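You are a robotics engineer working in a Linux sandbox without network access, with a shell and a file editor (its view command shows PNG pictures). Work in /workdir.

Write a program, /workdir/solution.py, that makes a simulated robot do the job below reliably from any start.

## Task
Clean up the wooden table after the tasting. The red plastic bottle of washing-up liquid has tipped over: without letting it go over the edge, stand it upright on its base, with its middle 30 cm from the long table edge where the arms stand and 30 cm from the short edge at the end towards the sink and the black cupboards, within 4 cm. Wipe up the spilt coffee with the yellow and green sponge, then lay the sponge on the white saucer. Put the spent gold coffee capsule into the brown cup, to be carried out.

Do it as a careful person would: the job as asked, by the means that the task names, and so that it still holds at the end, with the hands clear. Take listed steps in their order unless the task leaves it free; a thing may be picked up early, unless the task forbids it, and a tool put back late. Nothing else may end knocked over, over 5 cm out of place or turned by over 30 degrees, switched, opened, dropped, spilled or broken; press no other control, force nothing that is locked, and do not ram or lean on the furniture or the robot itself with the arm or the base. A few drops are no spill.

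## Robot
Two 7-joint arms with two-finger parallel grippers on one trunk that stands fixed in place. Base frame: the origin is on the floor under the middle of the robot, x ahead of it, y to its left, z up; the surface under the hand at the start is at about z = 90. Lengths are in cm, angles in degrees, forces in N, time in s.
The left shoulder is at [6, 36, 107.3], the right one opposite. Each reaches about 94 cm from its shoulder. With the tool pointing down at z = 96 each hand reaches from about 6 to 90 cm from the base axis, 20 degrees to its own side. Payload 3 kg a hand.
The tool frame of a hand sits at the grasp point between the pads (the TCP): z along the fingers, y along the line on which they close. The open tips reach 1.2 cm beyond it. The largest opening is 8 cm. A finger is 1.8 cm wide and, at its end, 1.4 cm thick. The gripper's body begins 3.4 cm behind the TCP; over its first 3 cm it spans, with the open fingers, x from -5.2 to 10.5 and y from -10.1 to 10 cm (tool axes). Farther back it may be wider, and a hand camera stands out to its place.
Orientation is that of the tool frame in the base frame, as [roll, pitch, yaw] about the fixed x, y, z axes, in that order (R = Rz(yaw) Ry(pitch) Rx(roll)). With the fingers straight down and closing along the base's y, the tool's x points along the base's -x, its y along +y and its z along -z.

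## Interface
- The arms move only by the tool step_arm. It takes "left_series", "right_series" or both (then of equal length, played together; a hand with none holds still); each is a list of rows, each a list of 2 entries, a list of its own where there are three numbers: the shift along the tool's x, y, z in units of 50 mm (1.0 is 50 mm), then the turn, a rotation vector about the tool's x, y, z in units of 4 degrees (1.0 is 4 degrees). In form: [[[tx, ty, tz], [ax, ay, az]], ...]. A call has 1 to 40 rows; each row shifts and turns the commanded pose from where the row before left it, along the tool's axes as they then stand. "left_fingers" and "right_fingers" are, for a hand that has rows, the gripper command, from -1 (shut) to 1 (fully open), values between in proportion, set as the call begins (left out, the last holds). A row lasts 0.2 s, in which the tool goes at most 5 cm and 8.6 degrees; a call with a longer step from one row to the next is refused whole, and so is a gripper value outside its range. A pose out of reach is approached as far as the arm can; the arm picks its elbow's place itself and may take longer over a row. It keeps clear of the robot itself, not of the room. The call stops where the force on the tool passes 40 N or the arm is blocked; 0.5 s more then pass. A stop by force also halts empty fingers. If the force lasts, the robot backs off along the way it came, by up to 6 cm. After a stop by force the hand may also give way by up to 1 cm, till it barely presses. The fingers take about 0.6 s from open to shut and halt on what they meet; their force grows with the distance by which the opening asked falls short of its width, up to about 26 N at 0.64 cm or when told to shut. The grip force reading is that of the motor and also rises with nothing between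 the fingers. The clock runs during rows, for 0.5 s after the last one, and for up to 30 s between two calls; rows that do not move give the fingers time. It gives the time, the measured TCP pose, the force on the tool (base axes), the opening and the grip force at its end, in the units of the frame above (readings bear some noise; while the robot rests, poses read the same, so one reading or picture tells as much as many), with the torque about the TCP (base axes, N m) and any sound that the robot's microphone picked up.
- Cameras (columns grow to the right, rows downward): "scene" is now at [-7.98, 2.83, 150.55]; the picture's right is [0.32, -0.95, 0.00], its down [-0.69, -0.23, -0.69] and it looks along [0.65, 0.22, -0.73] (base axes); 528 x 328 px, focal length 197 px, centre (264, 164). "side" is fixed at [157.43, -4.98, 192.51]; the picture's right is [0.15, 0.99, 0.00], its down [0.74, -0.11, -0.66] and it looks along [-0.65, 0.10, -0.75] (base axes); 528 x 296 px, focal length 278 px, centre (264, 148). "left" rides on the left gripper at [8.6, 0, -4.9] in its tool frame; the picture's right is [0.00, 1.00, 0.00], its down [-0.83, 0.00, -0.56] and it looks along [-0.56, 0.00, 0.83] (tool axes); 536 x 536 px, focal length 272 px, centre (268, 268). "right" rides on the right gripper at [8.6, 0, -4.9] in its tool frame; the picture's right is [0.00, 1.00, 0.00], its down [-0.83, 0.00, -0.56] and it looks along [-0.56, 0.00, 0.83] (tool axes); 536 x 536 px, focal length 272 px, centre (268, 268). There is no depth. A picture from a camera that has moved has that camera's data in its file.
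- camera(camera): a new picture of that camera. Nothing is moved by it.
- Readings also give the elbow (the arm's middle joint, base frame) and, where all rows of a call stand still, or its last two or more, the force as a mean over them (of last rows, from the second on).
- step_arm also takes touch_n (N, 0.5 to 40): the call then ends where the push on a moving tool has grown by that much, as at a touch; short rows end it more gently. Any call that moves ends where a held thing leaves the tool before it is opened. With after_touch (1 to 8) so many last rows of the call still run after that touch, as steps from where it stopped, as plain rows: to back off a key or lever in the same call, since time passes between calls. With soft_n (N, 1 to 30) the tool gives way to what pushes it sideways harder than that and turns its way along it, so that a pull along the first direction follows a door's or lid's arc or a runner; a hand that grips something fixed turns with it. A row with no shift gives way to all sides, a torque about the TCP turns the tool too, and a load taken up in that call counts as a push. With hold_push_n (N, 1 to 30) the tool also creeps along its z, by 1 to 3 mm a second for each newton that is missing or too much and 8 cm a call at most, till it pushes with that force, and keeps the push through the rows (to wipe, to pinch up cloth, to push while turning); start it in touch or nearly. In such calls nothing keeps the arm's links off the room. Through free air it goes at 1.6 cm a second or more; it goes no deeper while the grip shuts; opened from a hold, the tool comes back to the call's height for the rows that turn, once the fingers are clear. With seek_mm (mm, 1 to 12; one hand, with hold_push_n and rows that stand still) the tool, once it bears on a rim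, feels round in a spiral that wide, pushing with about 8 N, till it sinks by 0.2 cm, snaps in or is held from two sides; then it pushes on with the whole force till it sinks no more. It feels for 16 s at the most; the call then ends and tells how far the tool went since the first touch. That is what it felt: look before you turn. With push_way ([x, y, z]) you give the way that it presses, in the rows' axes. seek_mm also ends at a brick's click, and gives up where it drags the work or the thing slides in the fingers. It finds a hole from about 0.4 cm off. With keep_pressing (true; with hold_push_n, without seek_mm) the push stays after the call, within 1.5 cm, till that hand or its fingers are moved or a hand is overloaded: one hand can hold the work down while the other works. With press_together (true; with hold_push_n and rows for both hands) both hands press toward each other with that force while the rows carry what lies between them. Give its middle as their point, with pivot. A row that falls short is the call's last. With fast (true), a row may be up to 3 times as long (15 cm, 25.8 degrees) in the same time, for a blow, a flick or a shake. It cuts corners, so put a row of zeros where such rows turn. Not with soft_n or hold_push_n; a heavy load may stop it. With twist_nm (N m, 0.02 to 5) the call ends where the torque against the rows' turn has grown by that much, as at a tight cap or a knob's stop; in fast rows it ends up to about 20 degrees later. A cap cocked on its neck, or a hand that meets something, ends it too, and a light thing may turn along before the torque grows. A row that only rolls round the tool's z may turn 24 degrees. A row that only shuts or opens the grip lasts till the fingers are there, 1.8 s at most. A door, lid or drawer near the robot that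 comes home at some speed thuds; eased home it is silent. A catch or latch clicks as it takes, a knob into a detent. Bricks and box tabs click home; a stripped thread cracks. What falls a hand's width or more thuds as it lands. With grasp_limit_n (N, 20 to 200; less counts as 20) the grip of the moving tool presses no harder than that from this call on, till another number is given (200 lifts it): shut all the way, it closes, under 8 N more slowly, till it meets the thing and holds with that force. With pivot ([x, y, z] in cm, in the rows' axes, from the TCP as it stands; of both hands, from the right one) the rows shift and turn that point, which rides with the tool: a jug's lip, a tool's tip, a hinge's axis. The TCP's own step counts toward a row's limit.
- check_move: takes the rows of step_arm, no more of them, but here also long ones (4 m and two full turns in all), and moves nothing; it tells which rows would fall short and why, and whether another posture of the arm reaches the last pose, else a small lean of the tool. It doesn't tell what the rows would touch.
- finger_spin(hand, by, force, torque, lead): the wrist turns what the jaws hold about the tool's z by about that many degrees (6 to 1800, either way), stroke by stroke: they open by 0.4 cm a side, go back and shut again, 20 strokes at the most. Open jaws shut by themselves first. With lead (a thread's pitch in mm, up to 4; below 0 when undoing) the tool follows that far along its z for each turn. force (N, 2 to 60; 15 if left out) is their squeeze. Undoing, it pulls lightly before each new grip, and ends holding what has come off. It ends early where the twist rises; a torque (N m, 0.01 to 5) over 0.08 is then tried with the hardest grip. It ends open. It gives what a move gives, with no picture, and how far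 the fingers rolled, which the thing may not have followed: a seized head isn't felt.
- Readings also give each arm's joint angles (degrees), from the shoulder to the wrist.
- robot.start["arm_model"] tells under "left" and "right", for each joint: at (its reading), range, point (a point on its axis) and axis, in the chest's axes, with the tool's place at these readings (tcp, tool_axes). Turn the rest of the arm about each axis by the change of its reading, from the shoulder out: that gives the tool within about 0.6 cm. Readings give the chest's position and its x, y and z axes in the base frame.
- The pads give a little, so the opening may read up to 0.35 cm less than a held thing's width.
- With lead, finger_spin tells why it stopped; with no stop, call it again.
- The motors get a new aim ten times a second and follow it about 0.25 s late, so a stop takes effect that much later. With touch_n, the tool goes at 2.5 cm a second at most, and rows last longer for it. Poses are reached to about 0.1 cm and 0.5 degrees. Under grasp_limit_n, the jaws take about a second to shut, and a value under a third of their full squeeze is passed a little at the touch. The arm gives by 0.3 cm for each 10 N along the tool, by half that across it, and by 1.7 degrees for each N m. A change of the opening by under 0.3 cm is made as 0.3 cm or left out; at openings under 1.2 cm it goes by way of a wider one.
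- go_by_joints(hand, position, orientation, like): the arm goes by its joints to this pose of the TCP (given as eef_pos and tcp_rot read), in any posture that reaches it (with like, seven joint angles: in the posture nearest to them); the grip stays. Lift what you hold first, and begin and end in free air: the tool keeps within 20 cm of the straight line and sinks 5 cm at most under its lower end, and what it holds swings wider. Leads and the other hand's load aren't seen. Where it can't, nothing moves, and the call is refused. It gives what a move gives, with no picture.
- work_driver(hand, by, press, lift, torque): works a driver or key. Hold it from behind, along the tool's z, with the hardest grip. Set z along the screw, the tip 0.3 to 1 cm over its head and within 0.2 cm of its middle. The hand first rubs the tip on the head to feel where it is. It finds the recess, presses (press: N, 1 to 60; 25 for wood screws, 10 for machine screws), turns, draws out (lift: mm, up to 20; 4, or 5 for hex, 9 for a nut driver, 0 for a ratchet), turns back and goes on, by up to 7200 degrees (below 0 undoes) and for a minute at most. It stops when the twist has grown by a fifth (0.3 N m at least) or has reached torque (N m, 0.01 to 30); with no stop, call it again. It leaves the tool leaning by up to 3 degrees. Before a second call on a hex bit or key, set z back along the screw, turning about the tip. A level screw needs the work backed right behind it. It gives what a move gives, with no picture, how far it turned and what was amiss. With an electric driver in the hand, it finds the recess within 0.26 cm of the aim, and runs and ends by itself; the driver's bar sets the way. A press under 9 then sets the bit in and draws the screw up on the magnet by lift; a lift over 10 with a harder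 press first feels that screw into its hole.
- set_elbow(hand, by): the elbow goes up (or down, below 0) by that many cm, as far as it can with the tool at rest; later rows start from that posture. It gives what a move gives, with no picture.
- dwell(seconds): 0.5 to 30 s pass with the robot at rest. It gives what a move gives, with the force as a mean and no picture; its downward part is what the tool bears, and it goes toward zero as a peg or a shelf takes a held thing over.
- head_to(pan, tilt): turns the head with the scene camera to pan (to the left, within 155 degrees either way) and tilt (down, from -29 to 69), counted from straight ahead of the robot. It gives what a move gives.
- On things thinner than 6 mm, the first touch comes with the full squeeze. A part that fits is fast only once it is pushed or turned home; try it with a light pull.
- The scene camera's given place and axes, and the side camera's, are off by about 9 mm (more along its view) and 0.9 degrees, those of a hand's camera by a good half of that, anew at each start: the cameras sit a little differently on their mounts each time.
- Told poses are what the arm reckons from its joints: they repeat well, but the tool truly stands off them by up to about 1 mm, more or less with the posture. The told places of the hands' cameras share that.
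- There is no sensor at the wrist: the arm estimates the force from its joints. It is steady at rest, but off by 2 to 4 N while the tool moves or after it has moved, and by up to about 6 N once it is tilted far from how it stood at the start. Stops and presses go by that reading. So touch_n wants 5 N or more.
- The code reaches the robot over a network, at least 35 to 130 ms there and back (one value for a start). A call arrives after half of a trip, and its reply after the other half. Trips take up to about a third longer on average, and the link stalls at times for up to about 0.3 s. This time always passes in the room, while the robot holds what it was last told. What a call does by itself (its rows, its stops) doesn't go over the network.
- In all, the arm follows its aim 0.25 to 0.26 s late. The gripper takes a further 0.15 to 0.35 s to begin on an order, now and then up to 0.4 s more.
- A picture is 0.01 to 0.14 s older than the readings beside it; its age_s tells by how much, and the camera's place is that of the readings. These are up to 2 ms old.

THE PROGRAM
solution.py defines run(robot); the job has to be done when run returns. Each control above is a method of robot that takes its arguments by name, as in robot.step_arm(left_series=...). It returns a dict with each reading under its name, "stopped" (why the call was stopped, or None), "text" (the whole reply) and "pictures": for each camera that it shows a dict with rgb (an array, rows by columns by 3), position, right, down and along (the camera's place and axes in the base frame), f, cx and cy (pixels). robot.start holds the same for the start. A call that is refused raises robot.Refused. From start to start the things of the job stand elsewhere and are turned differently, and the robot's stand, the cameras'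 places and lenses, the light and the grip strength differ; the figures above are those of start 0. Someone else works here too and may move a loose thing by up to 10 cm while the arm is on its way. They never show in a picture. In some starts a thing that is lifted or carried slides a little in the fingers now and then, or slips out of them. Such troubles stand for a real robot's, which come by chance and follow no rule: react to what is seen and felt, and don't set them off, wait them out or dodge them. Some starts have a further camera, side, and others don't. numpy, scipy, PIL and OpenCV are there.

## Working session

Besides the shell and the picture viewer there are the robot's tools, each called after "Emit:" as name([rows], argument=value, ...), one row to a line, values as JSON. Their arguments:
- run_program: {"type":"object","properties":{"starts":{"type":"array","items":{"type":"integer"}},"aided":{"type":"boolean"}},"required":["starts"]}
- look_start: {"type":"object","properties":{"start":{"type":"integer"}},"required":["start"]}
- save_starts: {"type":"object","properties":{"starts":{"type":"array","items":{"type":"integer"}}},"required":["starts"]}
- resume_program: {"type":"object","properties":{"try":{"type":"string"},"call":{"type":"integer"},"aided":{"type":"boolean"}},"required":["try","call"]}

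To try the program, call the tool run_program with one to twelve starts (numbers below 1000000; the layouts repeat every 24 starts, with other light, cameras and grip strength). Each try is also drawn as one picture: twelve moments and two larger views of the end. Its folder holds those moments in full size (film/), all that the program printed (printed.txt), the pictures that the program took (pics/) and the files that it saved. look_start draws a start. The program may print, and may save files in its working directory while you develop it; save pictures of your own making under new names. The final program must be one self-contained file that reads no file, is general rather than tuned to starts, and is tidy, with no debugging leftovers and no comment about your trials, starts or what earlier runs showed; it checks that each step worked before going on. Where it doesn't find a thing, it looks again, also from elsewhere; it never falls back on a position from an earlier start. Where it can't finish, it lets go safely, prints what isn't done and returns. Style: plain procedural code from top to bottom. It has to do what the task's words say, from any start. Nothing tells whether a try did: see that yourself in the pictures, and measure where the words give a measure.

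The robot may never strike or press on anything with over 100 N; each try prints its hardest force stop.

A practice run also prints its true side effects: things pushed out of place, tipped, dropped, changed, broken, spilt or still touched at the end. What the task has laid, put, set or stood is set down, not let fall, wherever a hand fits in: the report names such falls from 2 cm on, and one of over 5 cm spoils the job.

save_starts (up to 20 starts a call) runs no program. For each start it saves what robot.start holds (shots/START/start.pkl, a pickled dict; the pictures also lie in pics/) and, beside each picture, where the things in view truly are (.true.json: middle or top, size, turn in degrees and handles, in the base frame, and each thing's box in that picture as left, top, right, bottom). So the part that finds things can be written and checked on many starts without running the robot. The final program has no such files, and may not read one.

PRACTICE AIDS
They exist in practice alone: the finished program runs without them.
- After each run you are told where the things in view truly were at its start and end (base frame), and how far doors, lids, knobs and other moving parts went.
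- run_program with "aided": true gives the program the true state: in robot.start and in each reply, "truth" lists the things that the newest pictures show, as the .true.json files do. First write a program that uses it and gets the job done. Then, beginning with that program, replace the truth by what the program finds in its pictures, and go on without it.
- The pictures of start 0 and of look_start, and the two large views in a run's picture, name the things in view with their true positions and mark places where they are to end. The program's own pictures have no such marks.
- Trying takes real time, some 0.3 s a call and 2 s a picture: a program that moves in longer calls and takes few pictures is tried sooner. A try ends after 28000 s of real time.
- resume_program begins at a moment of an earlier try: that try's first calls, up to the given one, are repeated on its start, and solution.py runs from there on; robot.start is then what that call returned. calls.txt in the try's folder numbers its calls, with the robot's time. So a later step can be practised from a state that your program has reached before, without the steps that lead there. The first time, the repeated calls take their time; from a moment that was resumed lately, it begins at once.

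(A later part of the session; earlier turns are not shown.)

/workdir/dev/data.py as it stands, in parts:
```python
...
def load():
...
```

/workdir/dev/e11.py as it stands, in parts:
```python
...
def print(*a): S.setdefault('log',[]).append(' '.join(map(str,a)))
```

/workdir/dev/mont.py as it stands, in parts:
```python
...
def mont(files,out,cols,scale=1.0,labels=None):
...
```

```bash
cd /workdir && ls -la . src dev && cat src/a_head.py src/b_views.py
```

```text
.:
total 40
drwxr-xr-x  8 agent agent 4096 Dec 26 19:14 .
drwxr-xr-x 22 root  root  4096 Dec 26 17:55 ..
drwxr-xr-x  2 agent agent 4096 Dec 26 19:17 dev
drwxr-xr-x  2 agent agent 4096 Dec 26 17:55 pics
drwxr-xr-x 56 agent agent 4096 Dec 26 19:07 runs
drwxr-xr-x 42 agent agent 4096 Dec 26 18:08 shots
-rw-r--r--  1 agent agent 7097 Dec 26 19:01 solution.py
drwxr-xr-x  2 agent agent 4096 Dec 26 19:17 src
drwxr-xr-x  3 agent agent 4096 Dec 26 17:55 start0

dev:
total 11684
drwxr-xr-x 2 agent agent    4096 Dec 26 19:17 .
drwxr-xr-x 8 agent agent    4096 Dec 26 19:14 ..
-rw-r--r-- 1 agent agent     432 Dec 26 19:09 data.py
-rw-r--r-- 1 agent agent    1800 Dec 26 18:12 e1.py
-rw-r--r-- 1 agent agent     210 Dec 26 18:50 e10.py
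-rw-r--r-- 1 agent agent    2180 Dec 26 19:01 e11.py
-rw-r--r-- 1 agent agent    1579 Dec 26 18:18 e2.py
-rw-r--r-- 1 agent agent     799 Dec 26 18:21 e3.py
-rw-r--r-- 1 agent agent    1602 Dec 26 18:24 e4.py
-rw-r--r-- 1 agent agent    1336 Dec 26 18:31 e5.py
-rw-r--r-- 1 agent agent    1094 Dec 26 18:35 e6.py
-rw-r--r-- 1 agent agent     627 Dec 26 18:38 e7.py
-rw-r--r-- 1 agent agent     633 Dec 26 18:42 e8.py
-rw-r--r-- 1 agent agent     973 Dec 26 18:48 e9.py
-rw-r--r-- 1 agent agent    1996 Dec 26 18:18 kin0.py
-rw-r--r-- 1 agent agent    2921 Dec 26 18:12 lib0.py
-rw-r--r-- 1 agent agent 3895848 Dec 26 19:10 m.png
-rw-r--r-- 1 agent agent 2415316 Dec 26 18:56 m1.png
-rw-r--r-- 1 agent agent 3134662 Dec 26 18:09 m2.png
-rw-r--r-- 1 agent agent 2401605 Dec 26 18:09 m3.png
-rw-r--r-- 1 agent agent     856 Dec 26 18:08 mont.py
-rw-r--r-- 1 agent agent    4117 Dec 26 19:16 mounts.pkl
-rw-r--r-- 1 agent agent     630 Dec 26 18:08 summ.py
-rw-r--r-- 1 agent agent     777 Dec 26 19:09 t1.py
-rw-r--r-- 1 agent agent     763 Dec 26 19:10 t2.py
-rw-r--r-- 1 agent agent    2390 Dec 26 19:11 t3.py
-rw-r--r-- 1 agent agent    1019 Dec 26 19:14 t4.py
-rw-r--r-- 1 agent agent    1724 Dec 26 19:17 t5.py
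-rw-r--r-- 1 agent agent     467 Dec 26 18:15 vis0.py

src:
total 32
drwxr-xr-x 2 agent agent 4096 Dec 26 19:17 .
drwxr-xr-x 8 agent agent 4096 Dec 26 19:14 ..
-rw-r--r-- 1 agent agent 2582 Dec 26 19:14 a_head.py
-rw-r--r-- 1 agent agent 7539 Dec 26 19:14 b_views.py
-rw-r--r-- 1 agent agent 9098 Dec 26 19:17 c_things.py
"""Clean up the tasting table: stand the bottle up, wipe the coffee, lay the sponge on
the saucer and put the capsule into the cup.

Lengths are in cm, angles in degrees, forces in N. A pose is (position, rotation matrix).
"""
import itertools

import cv2
import numpy as np
from scipy import ndimage
from scipy.spatial.transform import Rotation

HANDS = ("left", "right")
UP = np.array([0.0, 0.0, 1.0])

TABLE_Z = 90.0
TABLE_SIZE = np.array([100.0, 120.0])
BOTTLE_GOAL = np.array([30.0, 30.0])  # from the table's near right corner

# The bottle in its own axes: x from the base to the cap, y across its wide side.
# Columns: x, half width, half thickness.
BOTTLE = np.array([[0.0, 3.3, 2.1], [0.6, 3.8, 2.45], [3.7, 3.8, 2.45], [7.0, 3.4, 2.3], [9.5, 3.8, 2.45],
                   [13.0, 3.8, 2.45], [16.0, 2.6, 1.9], [19.0, 1.2, 1.2], [19.4, 1.5, 1.5], [21.1, 1.5, 1.5],
                   [21.2, 0.9, 0.9], [22.5, 0.9, 0.9]])
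BOTTLE_WAIST, BOTTLE_BALANCE, BOTTLE_TIP = 7.0, 9.9, 21.9
SPONGE_SIZE = np.array([9.0, 6.0, 3.2])
SAUCER_RADIUS, SAUCER_HEIGHT = 7.45, 2.0
CUP_RADIUS, CUP_HEIGHT = 4.9, 5.9
CAPSULE_RADIUS, CAPSULE_HEIGHT = 1.85, 2.6

# The table top is mapped on this grid.
CELL = 0.5
GRID = np.stack(np.meshgrid(np.arange(5, 140, CELL), np.arange(-105, 110, CELL), indexing="ij"), -1)

state = {}


# ---------------------------------------------------------------- geometry

def turn(vector):
    """Rotation matrix of a rotation vector in degrees."""
    return cv2.Rodrigues(np.radians(np.asarray(vector, float)))[0]


def turn_between(first, second):
    """Rotation vector, in the first frame's axes, that takes it to the second."""
    return Rotation.from_matrix(first.T @ second).as_rotvec(degrees=True)


def level(heading):
    return np.array([np.cos(np.radians(heading)), np.sin(np.radians(heading)), 0.0])


def heading_of(vector):
    return np.degrees(np.arctan2(vector[1], vector[0]))


def at_height(points, z):
    """The points' x and y, with the given z."""
    points = np.asarray(points, float)
    return np.concatenate([points[..., :2], np.full(points.shape[:-1] + (1,), float(z))], -1)


def apart(first, second):
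    """Horizontal distance."""
    return np.linalg.norm(np.asarray(first)[..., :2] - np.asarray(second)[..., :2], axis=-1)


def lattice(*ranges):
    return np.array(list(itertools.product(*ranges)), float)


def disc(radius):
    """A round kernel for the grid."""
    steps = np.arange(-int(radius / CELL), int(radius / CELL) + 1) * CELL
    return (np.hypot(*np.meshgrid(steps, steps)) <= radius + 1e-6).astype(np.uint8)


# ---------------------------------------------------------------- pictures

def colour_masks(rgb):
    """Sorts the pixels by their colour relative to the wood, which cancels light and colour cast."""
    smooth = cv2.GaussianBlur(rgb.astype(np.float32), (0, 0), 0.7) + 4
    r, g, b = smooth.transpose(2, 0, 1)
    warm = (g > 0.6 * r) & (g < 0.95 * r) & (b < 0.6 * r) & (r > 60)
    wood = np.median(smooth[warm], 0) if warm.mean() > 0.03 else np.array([185.0, 140.0, 65.0])
    light = r / wood[0]
    green, blue = g / wood[1] / light, b / wood[2] / light
    return {
        "wood": (green > 0.9) & (green < np.where(r > 250, 1.3, 1.13)) & (blue > 0.68) & (blue < 1.6) & (light > 0.42),
        "red": green < 0.55,
        "green": (green > 1.6) & (blue > 1.8) & (blue < 1.7 * green),
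        "white": (green > 1.1) & (green < 1.42) & (blue > 1.85) & (light > 0.55),
        "coffee": (green > 0.55) & (green < 0.82) & (blue < 0.58),
        "gold": (green > 0.68) & (blue < 0.62) & (light > 0.25),
    }


def make_view(camera, picture):
    """A picture with its colour masks and its camera's pose."""
    rgb = np.asarray(picture["rgb"])
    rows, columns = np.indices(rgb.shape[:2])
    usable = np.ones(rgb.shape[:2], bool)
    if camera in HANDS:  # leave out the hand's own open fingers and body
        usable = (rows < 325) | ((rows < 475) & (abs(columns - picture["cx"]) < 65))
    axes = np.array([picture["right"], picture["down"], picture["along"]], float).T
    view = dict(colour_masks(rgb), camera=camera, rgb=rgb, usable=usable, focal=picture["f"],
                centre=np.array([picture["cx"], picture["cy"]]) - 0.5,
                told=(np.array(picture["position"], float), axes))
    apply_mount(view)
    return view


def apply_mount(view):
    """Corrects the told camera pose by how the camera was found to sit on its mount."""
    position, axes = view["told"]
    mount = state["mounts"].get(view["camera"], np.zeros(6))
    view["position"], view["axes"] = position + axes @ mount[:3], axes @ turn(mount[3:])


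def project(view, points):
    local = (points - view["position"]) @ view["axes"]
    return view["centre"] + view["focal"] * local[..., :2] / np.maximum(local[..., 2:], 1e-3)


def rays_of(view, pixels):
    rays = np.c_[(np.atleast_2d(pixels) - view["centre"]) / view["focal"], np.ones(len(np.atleast_2d(pixels)))]
    rays = rays @ view["axes"].T
    return rays / np.linalg.norm(rays, axis=1, keepdims=True)


def on_plane(view, pixels, z):
    """Where the rays through these pixels meet the level plane at z."""
    rays = rays_of(view, pixels)
    return view["position"] + rays * (z - view["position"][2]) / np.minimum(rays[:, 2:], -1e-3)


def sample(view, mask, points):
    """For each point: whether it shows in the mask, and whether the view sees it at all."""
    height, width = mask.shape
    pixels = np.rint(np.clip(project(view, points), -1, 5000)).astype(int)
    columns, rows = np.clip(pixels[..., 0], 0, width - 1), np.clip(pixels[..., 1], 0, height - 1)
    seen = (columns == pixels[..., 0]) & (rows == pixels[..., 1]) & view["usable"][rows, columns]
    return seen & mask[rows, columns], seen


def share(views, colour, points):
    """For each point: in what share of the views that see it it has this colour, and how many see it."""
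    shown, seen = np.sum([sample(view, view[colour], points) for view in views], 0)
    return (shown / np.maximum(seen, 1)).astype(np.float32), seen


def wood_grain(view, plane, blur):
    """The wood's pattern as the view shows it on the plane's points, and where it can be trusted."""
    pixels = np.clip(project(view, plane), -9, 5000).astype(np.float32)
    grey = cv2.GaussianBlur(np.log(view["rgb"][..., 1].astype(np.float32) + 4), (0, 0), 0.8)
    grey = cv2.remap(grey, pixels, None, cv2.INTER_LINEAR)
    wood = (sample(view, view["wood"], plane)[0] & on_table(plane, 1.5)).astype(np.float32)
    wood = cv2.erode(wood, np.ones((5, 5), np.uint8))
    fine, coarse = [cv2.GaussianBlur(grey * wood, (0, 0), size) / (cv2.GaussianBlur(wood, (0, 0), size) + 1e-4)
                    for size in (blur, 3 * blur)]
    steep = view["position"][2] - TABLE_Z > 0.7 * apart(plane, view["position"])
    return fine - coarse, steep & (cv2.GaussianBlur(wood, (0, 0), 2 * blur) > 0.97)


def calibrate_mounts(views):
    """Finds the hand cameras' mounts that make the wood's pattern agree between all views."""
    plane = at_height(GRID, TABLE_Z)
    prior = np.tile([0.4, 0.4, 0.4, 0.4, 0.4, 0.4], 2) ** -2.0
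    for blur in (2.5, 2.5, 2.5, 1.5, 1.5, 1.5, 0.8, 0.8, 0.8):
        grains, valid = map(np.array, zip(*[wood_grain(view, plane, blur) for view in views]))
        shared = valid.sum(0) >= 2
        slopes = np.stack(np.gradient(grains, CELL, axis=(1, 2)), -1)[:, shared]
        grains, valid = grains[:, shared], valid[:, shared]
        weights = valid / valid.sum(0)
        slope = np.einsum("vn,vnk->nk", weights, slopes)
        effects = np.zeros(grains.shape + (12,))
        for view, effect in zip(views, effects):
            sight = plane[shared] - view["position"]
            push = np.c_[slope, -np.sum(slope * sight[:, :2], 1) / sight[:, 2]]
            first = 6 * HANDS.index(view["camera"])
            effect[:, first:first + 6] = np.c_[push @ view["axes"], np.radians(np.cross(sight, push)) @ view["axes"]]
        errors = (grains - np.sum(weights * grains, 0))[valid]
        effects = (effects - np.einsum("vn,vnk->nk", weights, effects))[valid]
        spread = 1.5 * np.median(abs(errors)) + 1e-6
        weighted = effects.T / (1 + (errors / spread) ** 2) / (10 * spread) ** 2
        mounts = np.concatenate([state["mounts"][hand] for hand in HANDS])
        mounts += np.linalg.solve(weighted @ effects + np.diag(prior), weighted @ errors - prior * mounts)
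        state["mounts"] = dict(zip(HANDS, mounts.reshape(2, 6)))
        for view in views:
            apply_mount(view)


# ---------------------------------------------------------------- the table

def find_table(views):
    """The table's near right corner and its axes, from its two straight edges there; or None."""
    wood, seen = share(views, "wood", at_height(GRID, TABLE_Z))
    top = ndimage.binary_opening(wood > 0.3, disc(2))
    labels, count = ndimage.label(top)
    if not count:
        return None
    top = ndimage.binary_fill_holes(labels == 1 + np.bincount(labels[top])[1:].argmax())
    edges = [GRID[top & np.roll((seen > 0) & ~top, 1, axis)] - CELL / 2 for axis in (0, 1)]
    best = (0, None)
    for yaw in np.arange(-25, 25, 0.25):
        axes = turn(yaw * UP)[:2, :2]
        lines = []
        for edge, normal in zip(edges, axes.T):
            offsets = np.sort(edge @ normal)
            ends = np.searchsorted(offsets, offsets + 1.2)
            start = np.argmax(ends - np.arange(len(offsets))) if len(offsets) else 0
            lines.append(offsets[start:ends[start]] if len(offsets) else offsets)
        if min(map(len, lines)) * CELL > 15 and sum(map(len, lines)) > best[0]:
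            best = (sum(map(len, lines)), (axes @ [line.mean() for line in lines], axes))
    return best[1]


def table_point(along, across):
    """The point so far from the table's near edge and from its right edge."""
    corner, axes = state["table"]
    return at_height(corner + axes @ [along, across], TABLE_Z)


def on_table(points, margin=0.0):
    corner, axes = state["table"]
    local = (points[..., :2] - corner) @ axes
    return np.all((local > margin) & (local < TABLE_SIZE - margin), -1)
```

```bash
cd /workdir && cat src/c_things.py && cat dev/data.py dev/t5.py
```

```text
# ---------------------------------------------------------------- finding things
#
# A "miss" function takes rays in a thing's own axes and tells by how much each passes
# outside (or, below zero, inside) the thing's outline.

def flat_hits(origins, rays):
    return origins[:, :2] - rays[:, :2] * origins[:, 2:] / np.where(abs(rays[:, 2:]) < 1e-3, 1e-3, rays[:, 2:])


def saucer_miss(origins, rays):
    return np.linalg.norm(flat_hits(origins, rays), axis=1) - SAUCER_RADIUS


def cup_miss(origins, rays):
    return np.linalg.norm(flat_hits(origins, rays), axis=1) - CUP_RADIUS


def sponge_miss(origins, rays):
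    beyond = abs(flat_hits(origins, rays)) - SPONGE_SIZE[:2] / 2 + 0.5
    return np.linalg.norm(np.maximum(beyond, 0), axis=1) + np.minimum(beyond.max(1), 0) - 0.5


def bottle_miss(origins, rays):
    nearest = np.sum(([10.0, 0, 0] - origins) * rays, 1)
    for span in (12.0, 3.0, 0.75, 0.19):
        depths = nearest[:, None] + np.linspace(-span, span, 9)
        x, y, z = (origins[:, None] + depths[..., None] * rays[:, None]).transpose(2, 0, 1)
        wide, thick = np.interp(x, BOTTLE[:, 0], BOTTLE[:, 1]), np.interp(x, BOTTLE[:, 0], BOTTLE[:, 2])
        oval = np.hypot(y / wide, z / thick)
        outside = (oval - 1) * oval / (np.hypot(y / wide ** 2, z / thick ** 2) + 1e-9)
        outside = np.maximum(outside, np.maximum(-x, x - BOTTLE[-1, 0]))
        nearest = depths[np.arange(len(rays)), outside.argmin(1)]
    return outside.min(1)


def outline_rays(view, colour, middle, reach):
    """Origins and directions of the rays through a colour's outline near a point, and the length each stands for."""
    mask, usable = view[colour], view["usable"]
    if colour == "red":  # red ends at the label and the cap too, not only at the bottle's outline
        usable = usable & ~ndimage.binary_dilation(view["white"], iterations=3)
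    down = np.argwhere((mask[1:] != mask[:-1]) & usable[1:] & usable[:-1]) + [0.5, 0]
    across = np.argwhere((mask[:, 1:] != mask[:, :-1]) & usable[:, 1:] & usable[:, :-1]) + [0, 0.5]
    rays = rays_of(view, np.r_[down, across][:, ::-1])
    sight = middle - view["position"]
    rays = rays[(np.linalg.norm(np.cross(rays, sight), axis=1) < reach) & (rays @ sight > 0)]
    stride = 1 + len(rays) // 300
    length = 0.8 * stride * abs(sight @ view["axes"][:, 2]) / view["focal"]
    return np.c_[np.tile(view["position"], (len(rays), 1)), rays, np.full(len(rays), length)][::stride]


def fit_outline(views, colour, miss, pose, slack, reach, middle=(0, 0, 0)):
    """Fits a thing's pose to the outlines in the views.

    slack tells how far the pose may plausibly be off: in the base's x, y, z and about the
    thing's own axes. Returns the pose and the length of outline that agrees with it.
    """
    position, axes = pose
    outline = np.concatenate([outline_rays(view, colour, position + axes @ middle, reach) for view in views])
    if len(outline) < 10:
        return pose, 0.0

    def misses(change):
        turned = axes @ turn(change[3:])
        return miss((outline[:, :3] - position - change[:3]) @ turned, outline[:, 3:6] @ turned)

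    free = np.flatnonzero(slack)
    prior = np.array(slack, float)[free] ** -2
    change = np.zeros(6)
    for scale in (1.5, 1.2, 1.0, 0.7, 0.5, 0.4, 0.3, 0.25, 0.25):
        errors = misses(change)
        slopes = np.array([misses(change + step) - errors for step in 0.05 * np.eye(6)[free]]) / 0.05
        weighted = slopes * outline[:, 6] / (1 + (errors / scale) ** 2) ** 2 / 0.2 ** 2
        change[free] -= np.linalg.solve(weighted @ slopes.T + np.diag(prior), weighted @ errors + prior * change[free])
    agreed = outline[abs(misses(change)) < 0.35, 6].sum()
    return (position + change[:3], axes @ turn(change[3:])), agreed


def best_pose(views, colour, positions, rotations, inside, outside):
    """Of these poses, the one whose inside points show the colour and whose outside points don't."""
    points = np.r_[inside, outside]
    signs = np.r_[np.full(len(inside), 1 / len(inside)), np.full(len(outside), -0.5 / len(outside))]
    scores = np.array([share(views, colour, positions[:, None] + points @ axes.T)[0] @ signs for axes in rotations])
    rotation, position = np.unravel_index(scores.argmax(), scores.shape)
    return scores.max(), (positions[position], rotations[rotation])


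def colour_map(views, colour, z):
    """The share of a colour over the table, as if everything lay at height z."""
    return share(views, colour, at_height(GRID, z))[0] * on_table(GRID, -3)


def mean_within(values, radius, hole=0.0):
    """For each cell, the mean of a map over a disc or a ring around it."""
    kernel = disc(radius).astype(np.float32)
    if hole:
        kernel -= np.pad(disc(hole), (len(kernel) - len(disc(hole))) // 2)
    return cv2.filter2D(values, -1, kernel / kernel.sum())


def peak(values, z):
    return values.max(), at_height(GRID[np.unravel_index(values.argmax(), values.shape)], z)


def fit_cup(views, pose):
    pose, agreed = fit_outline(views, "white", cup_miss, pose, [2, 2, 0, 0, 0, 0], 7.5)
    return pose if agreed > 12 else None


def find_cup(views):
    """The middle of the cup's rim, from its white inside."""
    white = colour_map(views, "white", TABLE_Z + CUP_HEIGHT)
    score, middle = peak(mean_within(white, 4.5) - mean_within(white, 7, 5.5), TABLE_Z + CUP_HEIGHT)
    return fit_cup(views, (middle, np.eye(3))) if score > 0.6 else None


def fit_saucer(views, pose):
    pose, agreed = fit_outline(views, "white", saucer_miss, pose, [2, 2, 1.5, 12, 12, 0], 11)
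    return pose if agreed > 15 else None


def find_saucer(views, cup):
    """The middle and the plane of the saucer's rim."""
    white = colour_map(views, "white", TABLE_Z + SAUCER_HEIGHT)
    if cup is not None:
        white[apart(GRID, cup[0]) < CUP_RADIUS + 2] = 0
    score, middle = peak(mean_within(white, 7.5) + mean_within(white, 7, 5) - mean_within(white, 9.5, 8),
                         TABLE_Z + SAUCER_HEIGHT)
    return fit_saucer(views, (middle, np.eye(3))) if score > 0.6 else None


def fit_sponge(views, pose):
    pose, agreed = fit_outline(views, "green", sponge_miss, pose, [2, 2, 1, 4, 4, 20], 8)
    return pose if agreed > 12 else None


def find_sponge(views):
    """The middle of the sponge's green top, with x along its length."""
    score, middle = peak(mean_within(colour_map(views, "green", TABLE_Z + 3.5), 4), TABLE_Z + SPONGE_SIZE[2])
    if score < 0.4:
        return None
    _, pose = best_pose(views, "green", middle + lattice(range(-2, 3), range(-2, 3), [0]),
                        [turn(heading * UP) for heading in range(0, 180, 15)],
                        lattice([-3.8, 0, 3.8], [-2.3, 0, 2.3], [0]), lattice([-3, 0, 3], [-4, 4], [0]))
    return fit_sponge(views, pose)


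def is_upright(bottle):
    return bottle[1][2, 0] > 0.9


def fit_bottle(views, pose):
    slack = [2, 2, 0, 30, 0, 0] if is_upright(pose) else [2, 2, 0.2, 0, 3, 15]
    pose, agreed = fit_outline(views, "red", bottle_miss, pose, slack, 13, (10, 0, 0))
    return pose if agreed > 10 else None


def find_bottle(views):
    """The middle of the bottle's base, with x towards the cap, whether it lies or stands."""
    score, patch = peak(mean_within(colour_map(views, "red", TABLE_Z + 2.5), 2.5), TABLE_Z)
    if score < 0.3:
        return None
    middle = np.array([10.0, 0, 0])
    inside = np.r_[lattice([1, 2.5, 11.5, 13], [-3, 0, 3], [0]), lattice([15.5], [-1.8, 1.8], [0]), [[18, 0, 0]]]
    outside = np.r_[lattice([17], [-3.5, 3.5], [0]), lattice([2, 12], [-5, 5], [0]), [[-2, 0, 0], [21, 0, 0]]]
    around = patch + lattice(range(-10, 11), range(-10, 11), [0])
    lying = [turn(heading * UP) for heading in range(0, 360, 10)]
    standing = [turn(heading * UP) @ turn([0, -90, 0]) for heading in range(0, 180, 30)]
    score, (position, axes) = max(
        (best_pose(views, "red", around + height * UP, rotations, inside - middle, outside - middle)
         for height, rotations in ((2.5, lying), (middle[0], standing))), key=lambda found: found[0])
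    return fit_bottle(views, (position - axes @ middle, axes)) if score > 0.3 else None


def find_spill(views):
    """The cells under the largest puddle of coffee."""
    labels, count = ndimage.label(ndimage.binary_closing(colour_map(views, "coffee", TABLE_Z) > 0.55, disc(1)))
    if not count:
        return None
    puddle = ndimage.binary_fill_holes(labels == 1 + np.bincount(labels.ravel())[1:].argmax())
    return puddle if puddle.sum() * CELL ** 2 > 10 else None


def find_capsule(views, where):
    """The middle of the capsule's foot: a small golden brown patch with wood around it, in the given cells."""
    gold, wood = colour_map(views, "gold", TABLE_Z + 1), colour_map(views, "wood", TABLE_Z + 1)
    likeness = (mean_within(gold, 1.5) - 2 * mean_within(gold, 3.5, 2.2)) * mean_within(wood, 3.5, 2.2) * where
    score, middle = peak(likeness, TABLE_Z)
    if score < 0.12:
        return None
    patch = gold * (apart(GRID, middle) < 2.5)
    return at_height(np.tensordot(patch, GRID, 2) / patch.sum(), TABLE_Z), np.eye(3)


import pickle,glob,numpy as np,re
def load():
    D={}
    for d in glob.glob('/workdir/runs/019_*')+glob.glob('/workdir/runs/020_*'):
        s=int(d.split('start')[-1]); pics=pickle.load(open(d+'/pics.pkl','rb')); T={}
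        for p in pics:
            t=p.get('truth')
            if t:
                for x in (t['things'] if isinstance(t,dict) else t): T[x['name']]=x
        D[s]=(pics,T)
    return dict(sorted(D.items()))
import sys,time; sys.path.insert(0,'dev')
from data import *
for f in ('a_head','b_views','c_things'): exec(open(f'src/{f}.py').read())
np.set_printoptions(precision=2,suppress=True,linewidth=250)
D=load(); M=pickle.load(open('dev/mounts.pkl','rb'))
_peak=peak; PK=[]
def peak(v,z):
    s,m=_peak(v,z); PK.append((s,(v*(apart(GRID,m)>12)).max())); return s,m
def f(x): return 'None' if x is None else ' '.join('%5.2f'%v for v in np.atleast_1d(x))
for s,(pics,T) in D.items():
    state['mounts']=M[s]; V=[make_view(p['cam'],p) for p in pics]; S=V[3:7]; state['table']=find_table(S); PK.clear()
    t0=time.time(); cup=find_cup(S); sa=find_saucer(S,cup); sp=find_sponge(S); b=find_bottle(S); spill=find_spill(S)
    where=~ndimage.binary_dilation(spill,disc(1))&(apart(GRID,cup[0])>7)
    ca=find_capsule(S,where); t1=time.time()
    c=lambda n: np.array(T[n]['centre'])
    h=np.array(T['coffee cup']['handles'][0])-c('coffee cup'); h[2]=0; cc=c('coffee cup')-1.3*h/np.linalg.norm(h)
    def berr(b):
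        if b is None: return None
        e=(b[0]+b[1][:,0]*11.25-c('washing-up liquid'))@b[1]; return np.r_[e,heading_of(b[1][:,0])-T['washing-up liquid']['yaw']-90,np.degrees(b[1][2,0])]
    b2=b and fit_bottle([V[8]],b); sp2=sp and fit_sponge([V[9]],sp); ca2=ca and find_capsule([V[10]],apart(GRID,ca[0])<5)
    print(s,'cup',f((cup[0]-cc)[:2]),'| sa',f(sa and np.r_[sa[0]-c('saucer'),np.degrees(np.arccos(sa[1][2,2]))]),'| sp',f(sp and sp[0]-c('sponge')),f(sp2 and (sp2[0]-c('sponge'))),'| cap',f(ca and (ca[0]-c('coffee capsule'))[:2]),f(ca2 and (ca2[0]-c('coffee capsule'))[:2]),'%.1fs'%(t1-t0))
    print('      b',f(berr(b)),'|',f(berr(b2)),'spill %.0f'%(spill.sum()/4),'peaks',' '.join('%.2f/%.2f'%p for p in PK))
```

```bash
cd /workdir && cat dev/lib0.py dev/kin0.py dev/e11.py; cat dev/mont.py
```

```text
import numpy as np, cv2, pickle
from scipy.spatial.transform import Rotation as Rot
np.set_printoptions(precision=2, suppress=True, linewidth=160)
S = {}
def unit(v):
    v=np.asarray(v,float); return v/np.linalg.norm(v)
def note(r):
    S['r']={**S.get('r',{}),**r}; return r
def pose(h):
    r=S['r']; return np.array(r[h+'_eef_pos'],float), Rot.from_euler('xyz',r[h+'_tcp_rot'],degrees=True).as_matrix()
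def frame(heading,pitch,spin=0):
    """fingers point along heading, pitch below level; spin 0: camera on top/far side"""
    a,b=np.radians([heading,pitch])
    z=np.array([np.cos(a)*np.cos(b),np.sin(a)*np.cos(b),-np.sin(b)])
    x=np.array([np.cos(a)*np.sin(b),np.sin(a)*np.sin(b),np.cos(b)])
    return np.c_[x,np.cross(z,x),z]@Rot.from_euler('z',spin,degrees=True).as_matrix()
def rows_to(p,R,p1,R1,step=4.0,turn=8.0):
    rv=Rot.from_matrix(R.T@R1).as_rotvec(degrees=True)
    n=int(max(1,np.ceil(np.linalg.norm(p1-p)/step),np.ceil(np.linalg.norm(rv)/turn)))
    dR=Rot.from_rotvec(rv/n,degrees=True).as_matrix(); rows=[]
    for i in range(n):
        rows.append([list(map(float,R.T@(p1-p)/n/5)),list(map(float,rv/n/4))]); R=R@dR
    return rows
def move(h,p1,R1=None,step=4.0,turn=8.0,fingers=None,**kw):
    p,R=pose(h); p1=np.array(p1,float)
    if R1 is None: R1=R
    rows=rows_to(p,R,p1,R1,step,turn)
    for i in range(0,len(rows),40):
        a={h+'_series':rows[i:i+40],**kw}
        if fingers is not None: a[h+'_fingers']=fingers
        r=note(S['robot'].step_arm(**a))
        if r['stopped']: break
    p,R=pose(h)
    print('move',h,p1,'err',p-p1,'rot %.1f'%Rot.from_matrix(R.T@R1).magnitude().__mul__(57.3),'F',r[h+'_force'],'T',r[h+'_torque'],'w',r[h+'_grip_width'],r[h+'_finger_force'],'q',r[h+'_joint angles'],'t',r['clock'],r['stopped'] or '')
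    return r
def grip(h,v,n=4,**kw):
    r=note(S['robot'].step_arm(**{h+'_series':[[[0,0,0],[0,0,0]]]*n,h+'_fingers':v},**kw))
    print('grip',h,v,'w',r[h+'_grip_width'],r[h+'_finger_force'],'F',r[h+'_force'],'t',r['clock'],r['stopped'] or ''); return r
def joints(h,p,R,like=None):
    a=dict(hand=h,position=list(map(float,p)),orientation=list(map(float,Rot.from_matrix(R).as_euler('xyz',degrees=True))))
    if like is not None: a['like']=list(map(float,like))
    try: r=note(S['robot'].go_by_joints(**a))
    except S['robot'].Refused as e: print('refused',e); return None
    print('joints',h,np.array(p),'err',pose(h)[0]-p,'q',r[h+'_joint angles'],'t',r['clock'],r['stopped'] or ''); return r
def shot(c):
    r=note(S['robot'].camera(camera=c)); p=dict(r['pictures'][c]); p['cam']=c
    if c in('left','right'): p['tcp'],p['R']=pose(c)
    p['truth']=r.get('truth')
    S.setdefault('pics',[]).append(p); pickle.dump(S['pics'],open('pics.pkl','wb')); return p
def truth(name):
    t=S['r'].get('truth'); t=t['things'] if isinstance(t,dict) else t
    for x in t: S.setdefault('truth',{})[x['name']]=x
    return S['truth'].get(name)
def turn_about(axis, rad):
    x,y,z=axis; K=np.array([[0,-z,y],[z,0,-x],[-y,x,0]])
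    return np.eye(3)+np.sin(rad)*K+(1-np.cos(rad))*K@K
def fk(h,q):
    m=S['model'][h]; R=np.eye(3); t=np.array([0,0,107.29]); pts=[]; axs=[]
    for a0,p,ax,a in zip(m['at'],m['point'],m['axis'],q):
        p=np.array(p); ax=unit(ax)
        pts.append(R@p+t); axs.append(R@ax)
        D=turn_about(ax,np.radians(a-a0)); t=t+R@(p-D@p); R=R@D
    return R@np.array(m['tcp'])+t, R@np.array(m['tool_axes']).T, np.array(pts), np.array(axs)
def ik(h,p,R,q,iters=60):
    q=np.array(q,float); lim=np.array(S['model'][h]['range'])+[4,-4]; lim[3,0]=30
    for i in range(iters):
        p0,R0,pts,axs=fk(h,q)
        e=np.r_[p-p0,30*Rot.from_matrix(R@R0.T).as_rotvec()]
        if np.linalg.norm(e)<0.05: break
        J=np.r_[np.cross(axs,p0-pts).T,30*axs.T]
        Ji=J.T@np.linalg.inv(J@J.T+1.0*np.eye(6))
        b=np.zeros(7); b[2]=-np.radians(q[2])*0.3*(i<iters//2)
        d=np.degrees(Ji@e+b-Ji@J@b); d*=min(1,20/abs(d).max())
        q=np.clip(q+d,lim[:,0],lim[:,1])
    return q,np.linalg.norm(e)
def follow(h,poses,step=4.0,turn=7.0,**kw):
    p,R=pose(h); rows=[]
    for p1,R1 in poses:
        rows+=rows_to(p,R,np.array(p1,float),R1,step,turn); p,R=np.array(p1,float),R1
    for i in range(0,len(rows),40):
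        r=note(S['robot'].step_arm(**{h+'_series':rows[i:i+40]},**kw))
        if r['stopped']: break
    p0,R0=pose(h)
    print('follow',h,p,'err',p0-p,'rot %.1f'%(Rot.from_matrix(R.T@R0).magnitude()*57.3),'F',r[h+'_force'],'T',r[h+'_torque'],'w',r[h+'_grip_width'],r[h+'_finger_force'],'q',r[h+'_joint angles'],'t',r['clock'],r['stopped'] or '')
    return r
def swing(h,p1,R1,seed,**kw):
    q0=np.array(S['r'][h+'_joint angles']); q1,e=ik(h,np.array(p1,float),R1,seed); p0=pose(h)[0]
    n=int(abs(q1-q0).max()/5)+2
    return follow(h,[(p0+(p1-p0)*t,fk(h,q0+(q1-q0)*t)[1]) for t in np.linspace(0,1,n)[1:-1]]+[(p1,R1)],**kw)
def tell(*names):
    for n in names: print('   truth',truth(n))
SH={'left':np.array([6,36.]),'right':np.array([6,-36.])}
def go(h,p,R):
    p=np.array(p,float); d=p[:2]-SH[h]; az=np.degrees(np.arctan2(d[1],d[0])); sg=1 if h=='right' else -1
    hd=np.degrees(np.arctan2(R[1,0]+R[1,2],R[0,0]+R[0,2]))
    q7=(-180+sg*(az-hd)+205)%360-205
    q,e=ik(h,p,R,[sg*az,10,0,100,0,90,q7])
    return joints(h,p,R,q)
def az(h,p):
    d=np.array(p[:2])-SH[h]; return np.degrees(np.arctan2(d[1],d[0]))
def park(h):
    p=[28,62 if h=='left' else -62,128]; go(h,p,frame(az(h,p),80))
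def run(robot):
    S['robot']=robot; note(robot.start); S['model']=robot.start['arm_model']
    import time
    S['pics']=[]
    for c,p in robot.start['pictures'].items():
        if c=='side': continue
        p=dict(p); p['cam']=c; p['truth']=robot.start.get('truth'); p['tag']='start'
        if c in SH: p['tcp'],p['R']=pose(c)
        S['pics'].append(p)
    T=truth('tasting table')['top']
    park('right')
    for h,sg in (('left',1),('right',-1)):
        y=T[1]+sg*22; p=[6+np.sqrt(74**2-(y-SH[h][1])**2),y,134]
        go(h,p,frame(az(h,p),56)); shot(h)['tag']='far'
        p=[T[0]-33,T[1]+sg*24,134]
        go(h,p,frame(az(h,p),60)); shot(h)['tag']='near'
        park(h)
    shot('scene')['tag']='scene'
    B=truth('washing-up liquid'); b=np.array(B['centre']); hd=B['yaw']+90
    g=b+frame(hd,0)[:,2]*(7-11.25); 
    go('right',[g[0],g[1],120],frame(hd,90)); move('right',[g[0],g[1],102]); shot('right')['tag']='bottle'; move('right',[g[0],g[1],122]); park('right')
    c=np.array(truth('sponge')['centre'])
    go('left',[c[0],c[1],120],frame(az('left',c)+40,90)); move('left',[c[0],c[1],101]); shot('left')['tag']='sponge'; move('left',[c[0],c[1],122]); park('left')
    c=np.array(truth('coffee capsule')['centre']); h=min(SH,key=lambda h:np.linalg.norm(c[:2]-SH[h]))
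    D=np.linalg.norm(c[:2]-SH[h]); R=frame(az(h,c),75 if D<80 else 52); g=c-R[:,2]*(11 if D<80 else 17)
    if go(h,np.r_[g[:2]-frame(az(h,c),0)[:2,2]*5,120],R): move(h,g,touch_n=6); shot(h)['tag']='capsule'
    pickle.dump(S['pics'],open('pics.pkl','wb'))
    pickle.dump((S['log'],S['model']),open('log.pkl','wb'))
def print(*a): S.setdefault('log',[]).append(' '.join(map(str,a)))
import sys,cv2,numpy as np
def mont(files,out,cols,scale=1.0,labels=None):
    ims=[]
    for i,f in enumerate(files):
        im=cv2.imread(f) if isinstance(f,str) else f
        if im is None: continue
        im=cv2.resize(im,None,fx=scale,fy=scale,interpolation=cv2.INTER_AREA if scale<1 else cv2.INTER_CUBIC)
        if labels: cv2.putText(im,str(labels[i]),(4,16),0,0.55,(0,255,0),2)
        ims.append(im)
    h=max(i.shape[0] for i in ims); w=max(i.shape[1] for i in ims)
    rows=(len(ims)+cols-1)//cols
    M=np.zeros((rows*h,cols*w,3),np.uint8)
    for k,im in enumerate(ims):
        M[k//cols*h:k//cols*h+im.shape[0],k%cols*w:k%cols*w+im.shape[1]]=im
    cv2.imwrite(out,M)
if __name__=='__main__':
    out=sys.argv[1]; cols=int(sys.argv[2]); sc=float(sys.argv[3]); fs=sys.argv[4:]
    mont(fs,out,cols,sc,[f.split('/')[-1][:-4] for f in fs])
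```

```bash
cd /workdir && cat > dev/t6.py <<'E'
import sys; sys.path.insert(0,'dev')
from data import *
from mont import mont
D=load()
ims=[];lab=[]
for s in map(int,sys.argv[2:]):
    pics,T=D[s]
    for i in eval(sys.argv[1]):
        ims.append(np.ascontiguousarray(pics[i]['rgb'][...,::-1])); lab.append(f'{s}/{i}')
mont(ims,'dev/m.png',4,0.9,lab)
E
python3 dev/t6.py "[3,4,5,6]" 17 26 27; python3 - <<'E'
import sys; sys.path.insert(0,'/workdir/dev')
from data import *
D=load()
for k,v in D[17][1].items(): print(v)
E
```

```text
{'name': 'washing-up liquid', 'centre': [46.6, -1.7, 93.5], 'size': [7.8, 5.0, 22.5], 'yaw': -90.0, 'tilt': 85, 'foot_top_z': [89.8, 97.1]}
{'name': 'tasting table', 'top': [70.0, 2.4, 90.0], 'size': [116.5, 96.0], 'yaw': -90.0}
{'name': 'sponge', 'centre': [30.9, 53.1, 91.6], 'corners': [[36.1, 51.7, 91.7], [34.2, 57.4, 90.3], [25.7, 54.5, 90.3], [27.6, 48.8, 90.3]], 'top_z': 93.2}
{'name': 'saucer', 'centre': [52.5, -1.9, 91.7], 'size': [15.0, 14.8, 2.0], 'yaw': -153.0, 'tilt': 14, 'foot_top_z': [88.2, 95.3]}
{'name': 'coffee capsule', 'centre': [76.7, 13.9, 91.3], 'size': [3.7, 3.7, 2.6], 'yaw': -147.0, 'tilt': 0, 'foot_top_z': [90.0, 92.6]}
{'name': 'coffee cup', 'centre': [94.5, 7.9, 92.9], 'size': [12.5, 9.9, 5.9], 'yaw': 132.0, 'tilt': 0, 'foot_top_z': [90.0, 95.9], 'handles': [[98.3, 3.7, 93.4]]}
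{'name': 'kitchen scale tare button', 'centre': [47.4, 42.8, 91.9], 'handles': [[47.4, 42.8, 92.1]], 'moves': 'slides', 'axis': [0.0, 0.0, -1.0], 'now': -0.0, 'shut_open': [0.0, 0.2]}
{'name': 'kitchen scale', 'centre': [56.0, 48.3, 90.9], 'size': [17.0, 22.0, 1.8], 'yaw': -90.0, 'tilt': 0, 'foot_top_z': [90.0, 91.8]}
{'name': 'coffee bag', 'centre': [89.2, -13.1, 99.2], 'size': [10.7, 7.5, 18.4], 'yaw': -109.0, 'tilt': 0, 'foot_top_z': [90.0, 108.4]}
{'name': 'server lid', 'centre': [88.3, 33.3, 101.7], 'size': [7.9, 7.9, 2.2], 'yaw': -86.0, 'tilt': 0, 'foot_top_z': [100.6, 102.8]}
{'name': 'coffee server', 'centre': [88.2, 34.4, 96.0], 'size': [14.7, 12.4, 11.9], 'yaw': -86.0, 'tilt': 0, 'foot_top_z': [90.0, 101.9], 'handles': [[87.8, 41.0, 97.0]]}
{'name': 'tamper', 'centre': [32.0, -1.7, 94.1], 'size': [5.6, 5.6, 8.2], 'yaw': -90.0, 'tilt': 0, 'foot_top_z': [90.0, 98.2]}
```

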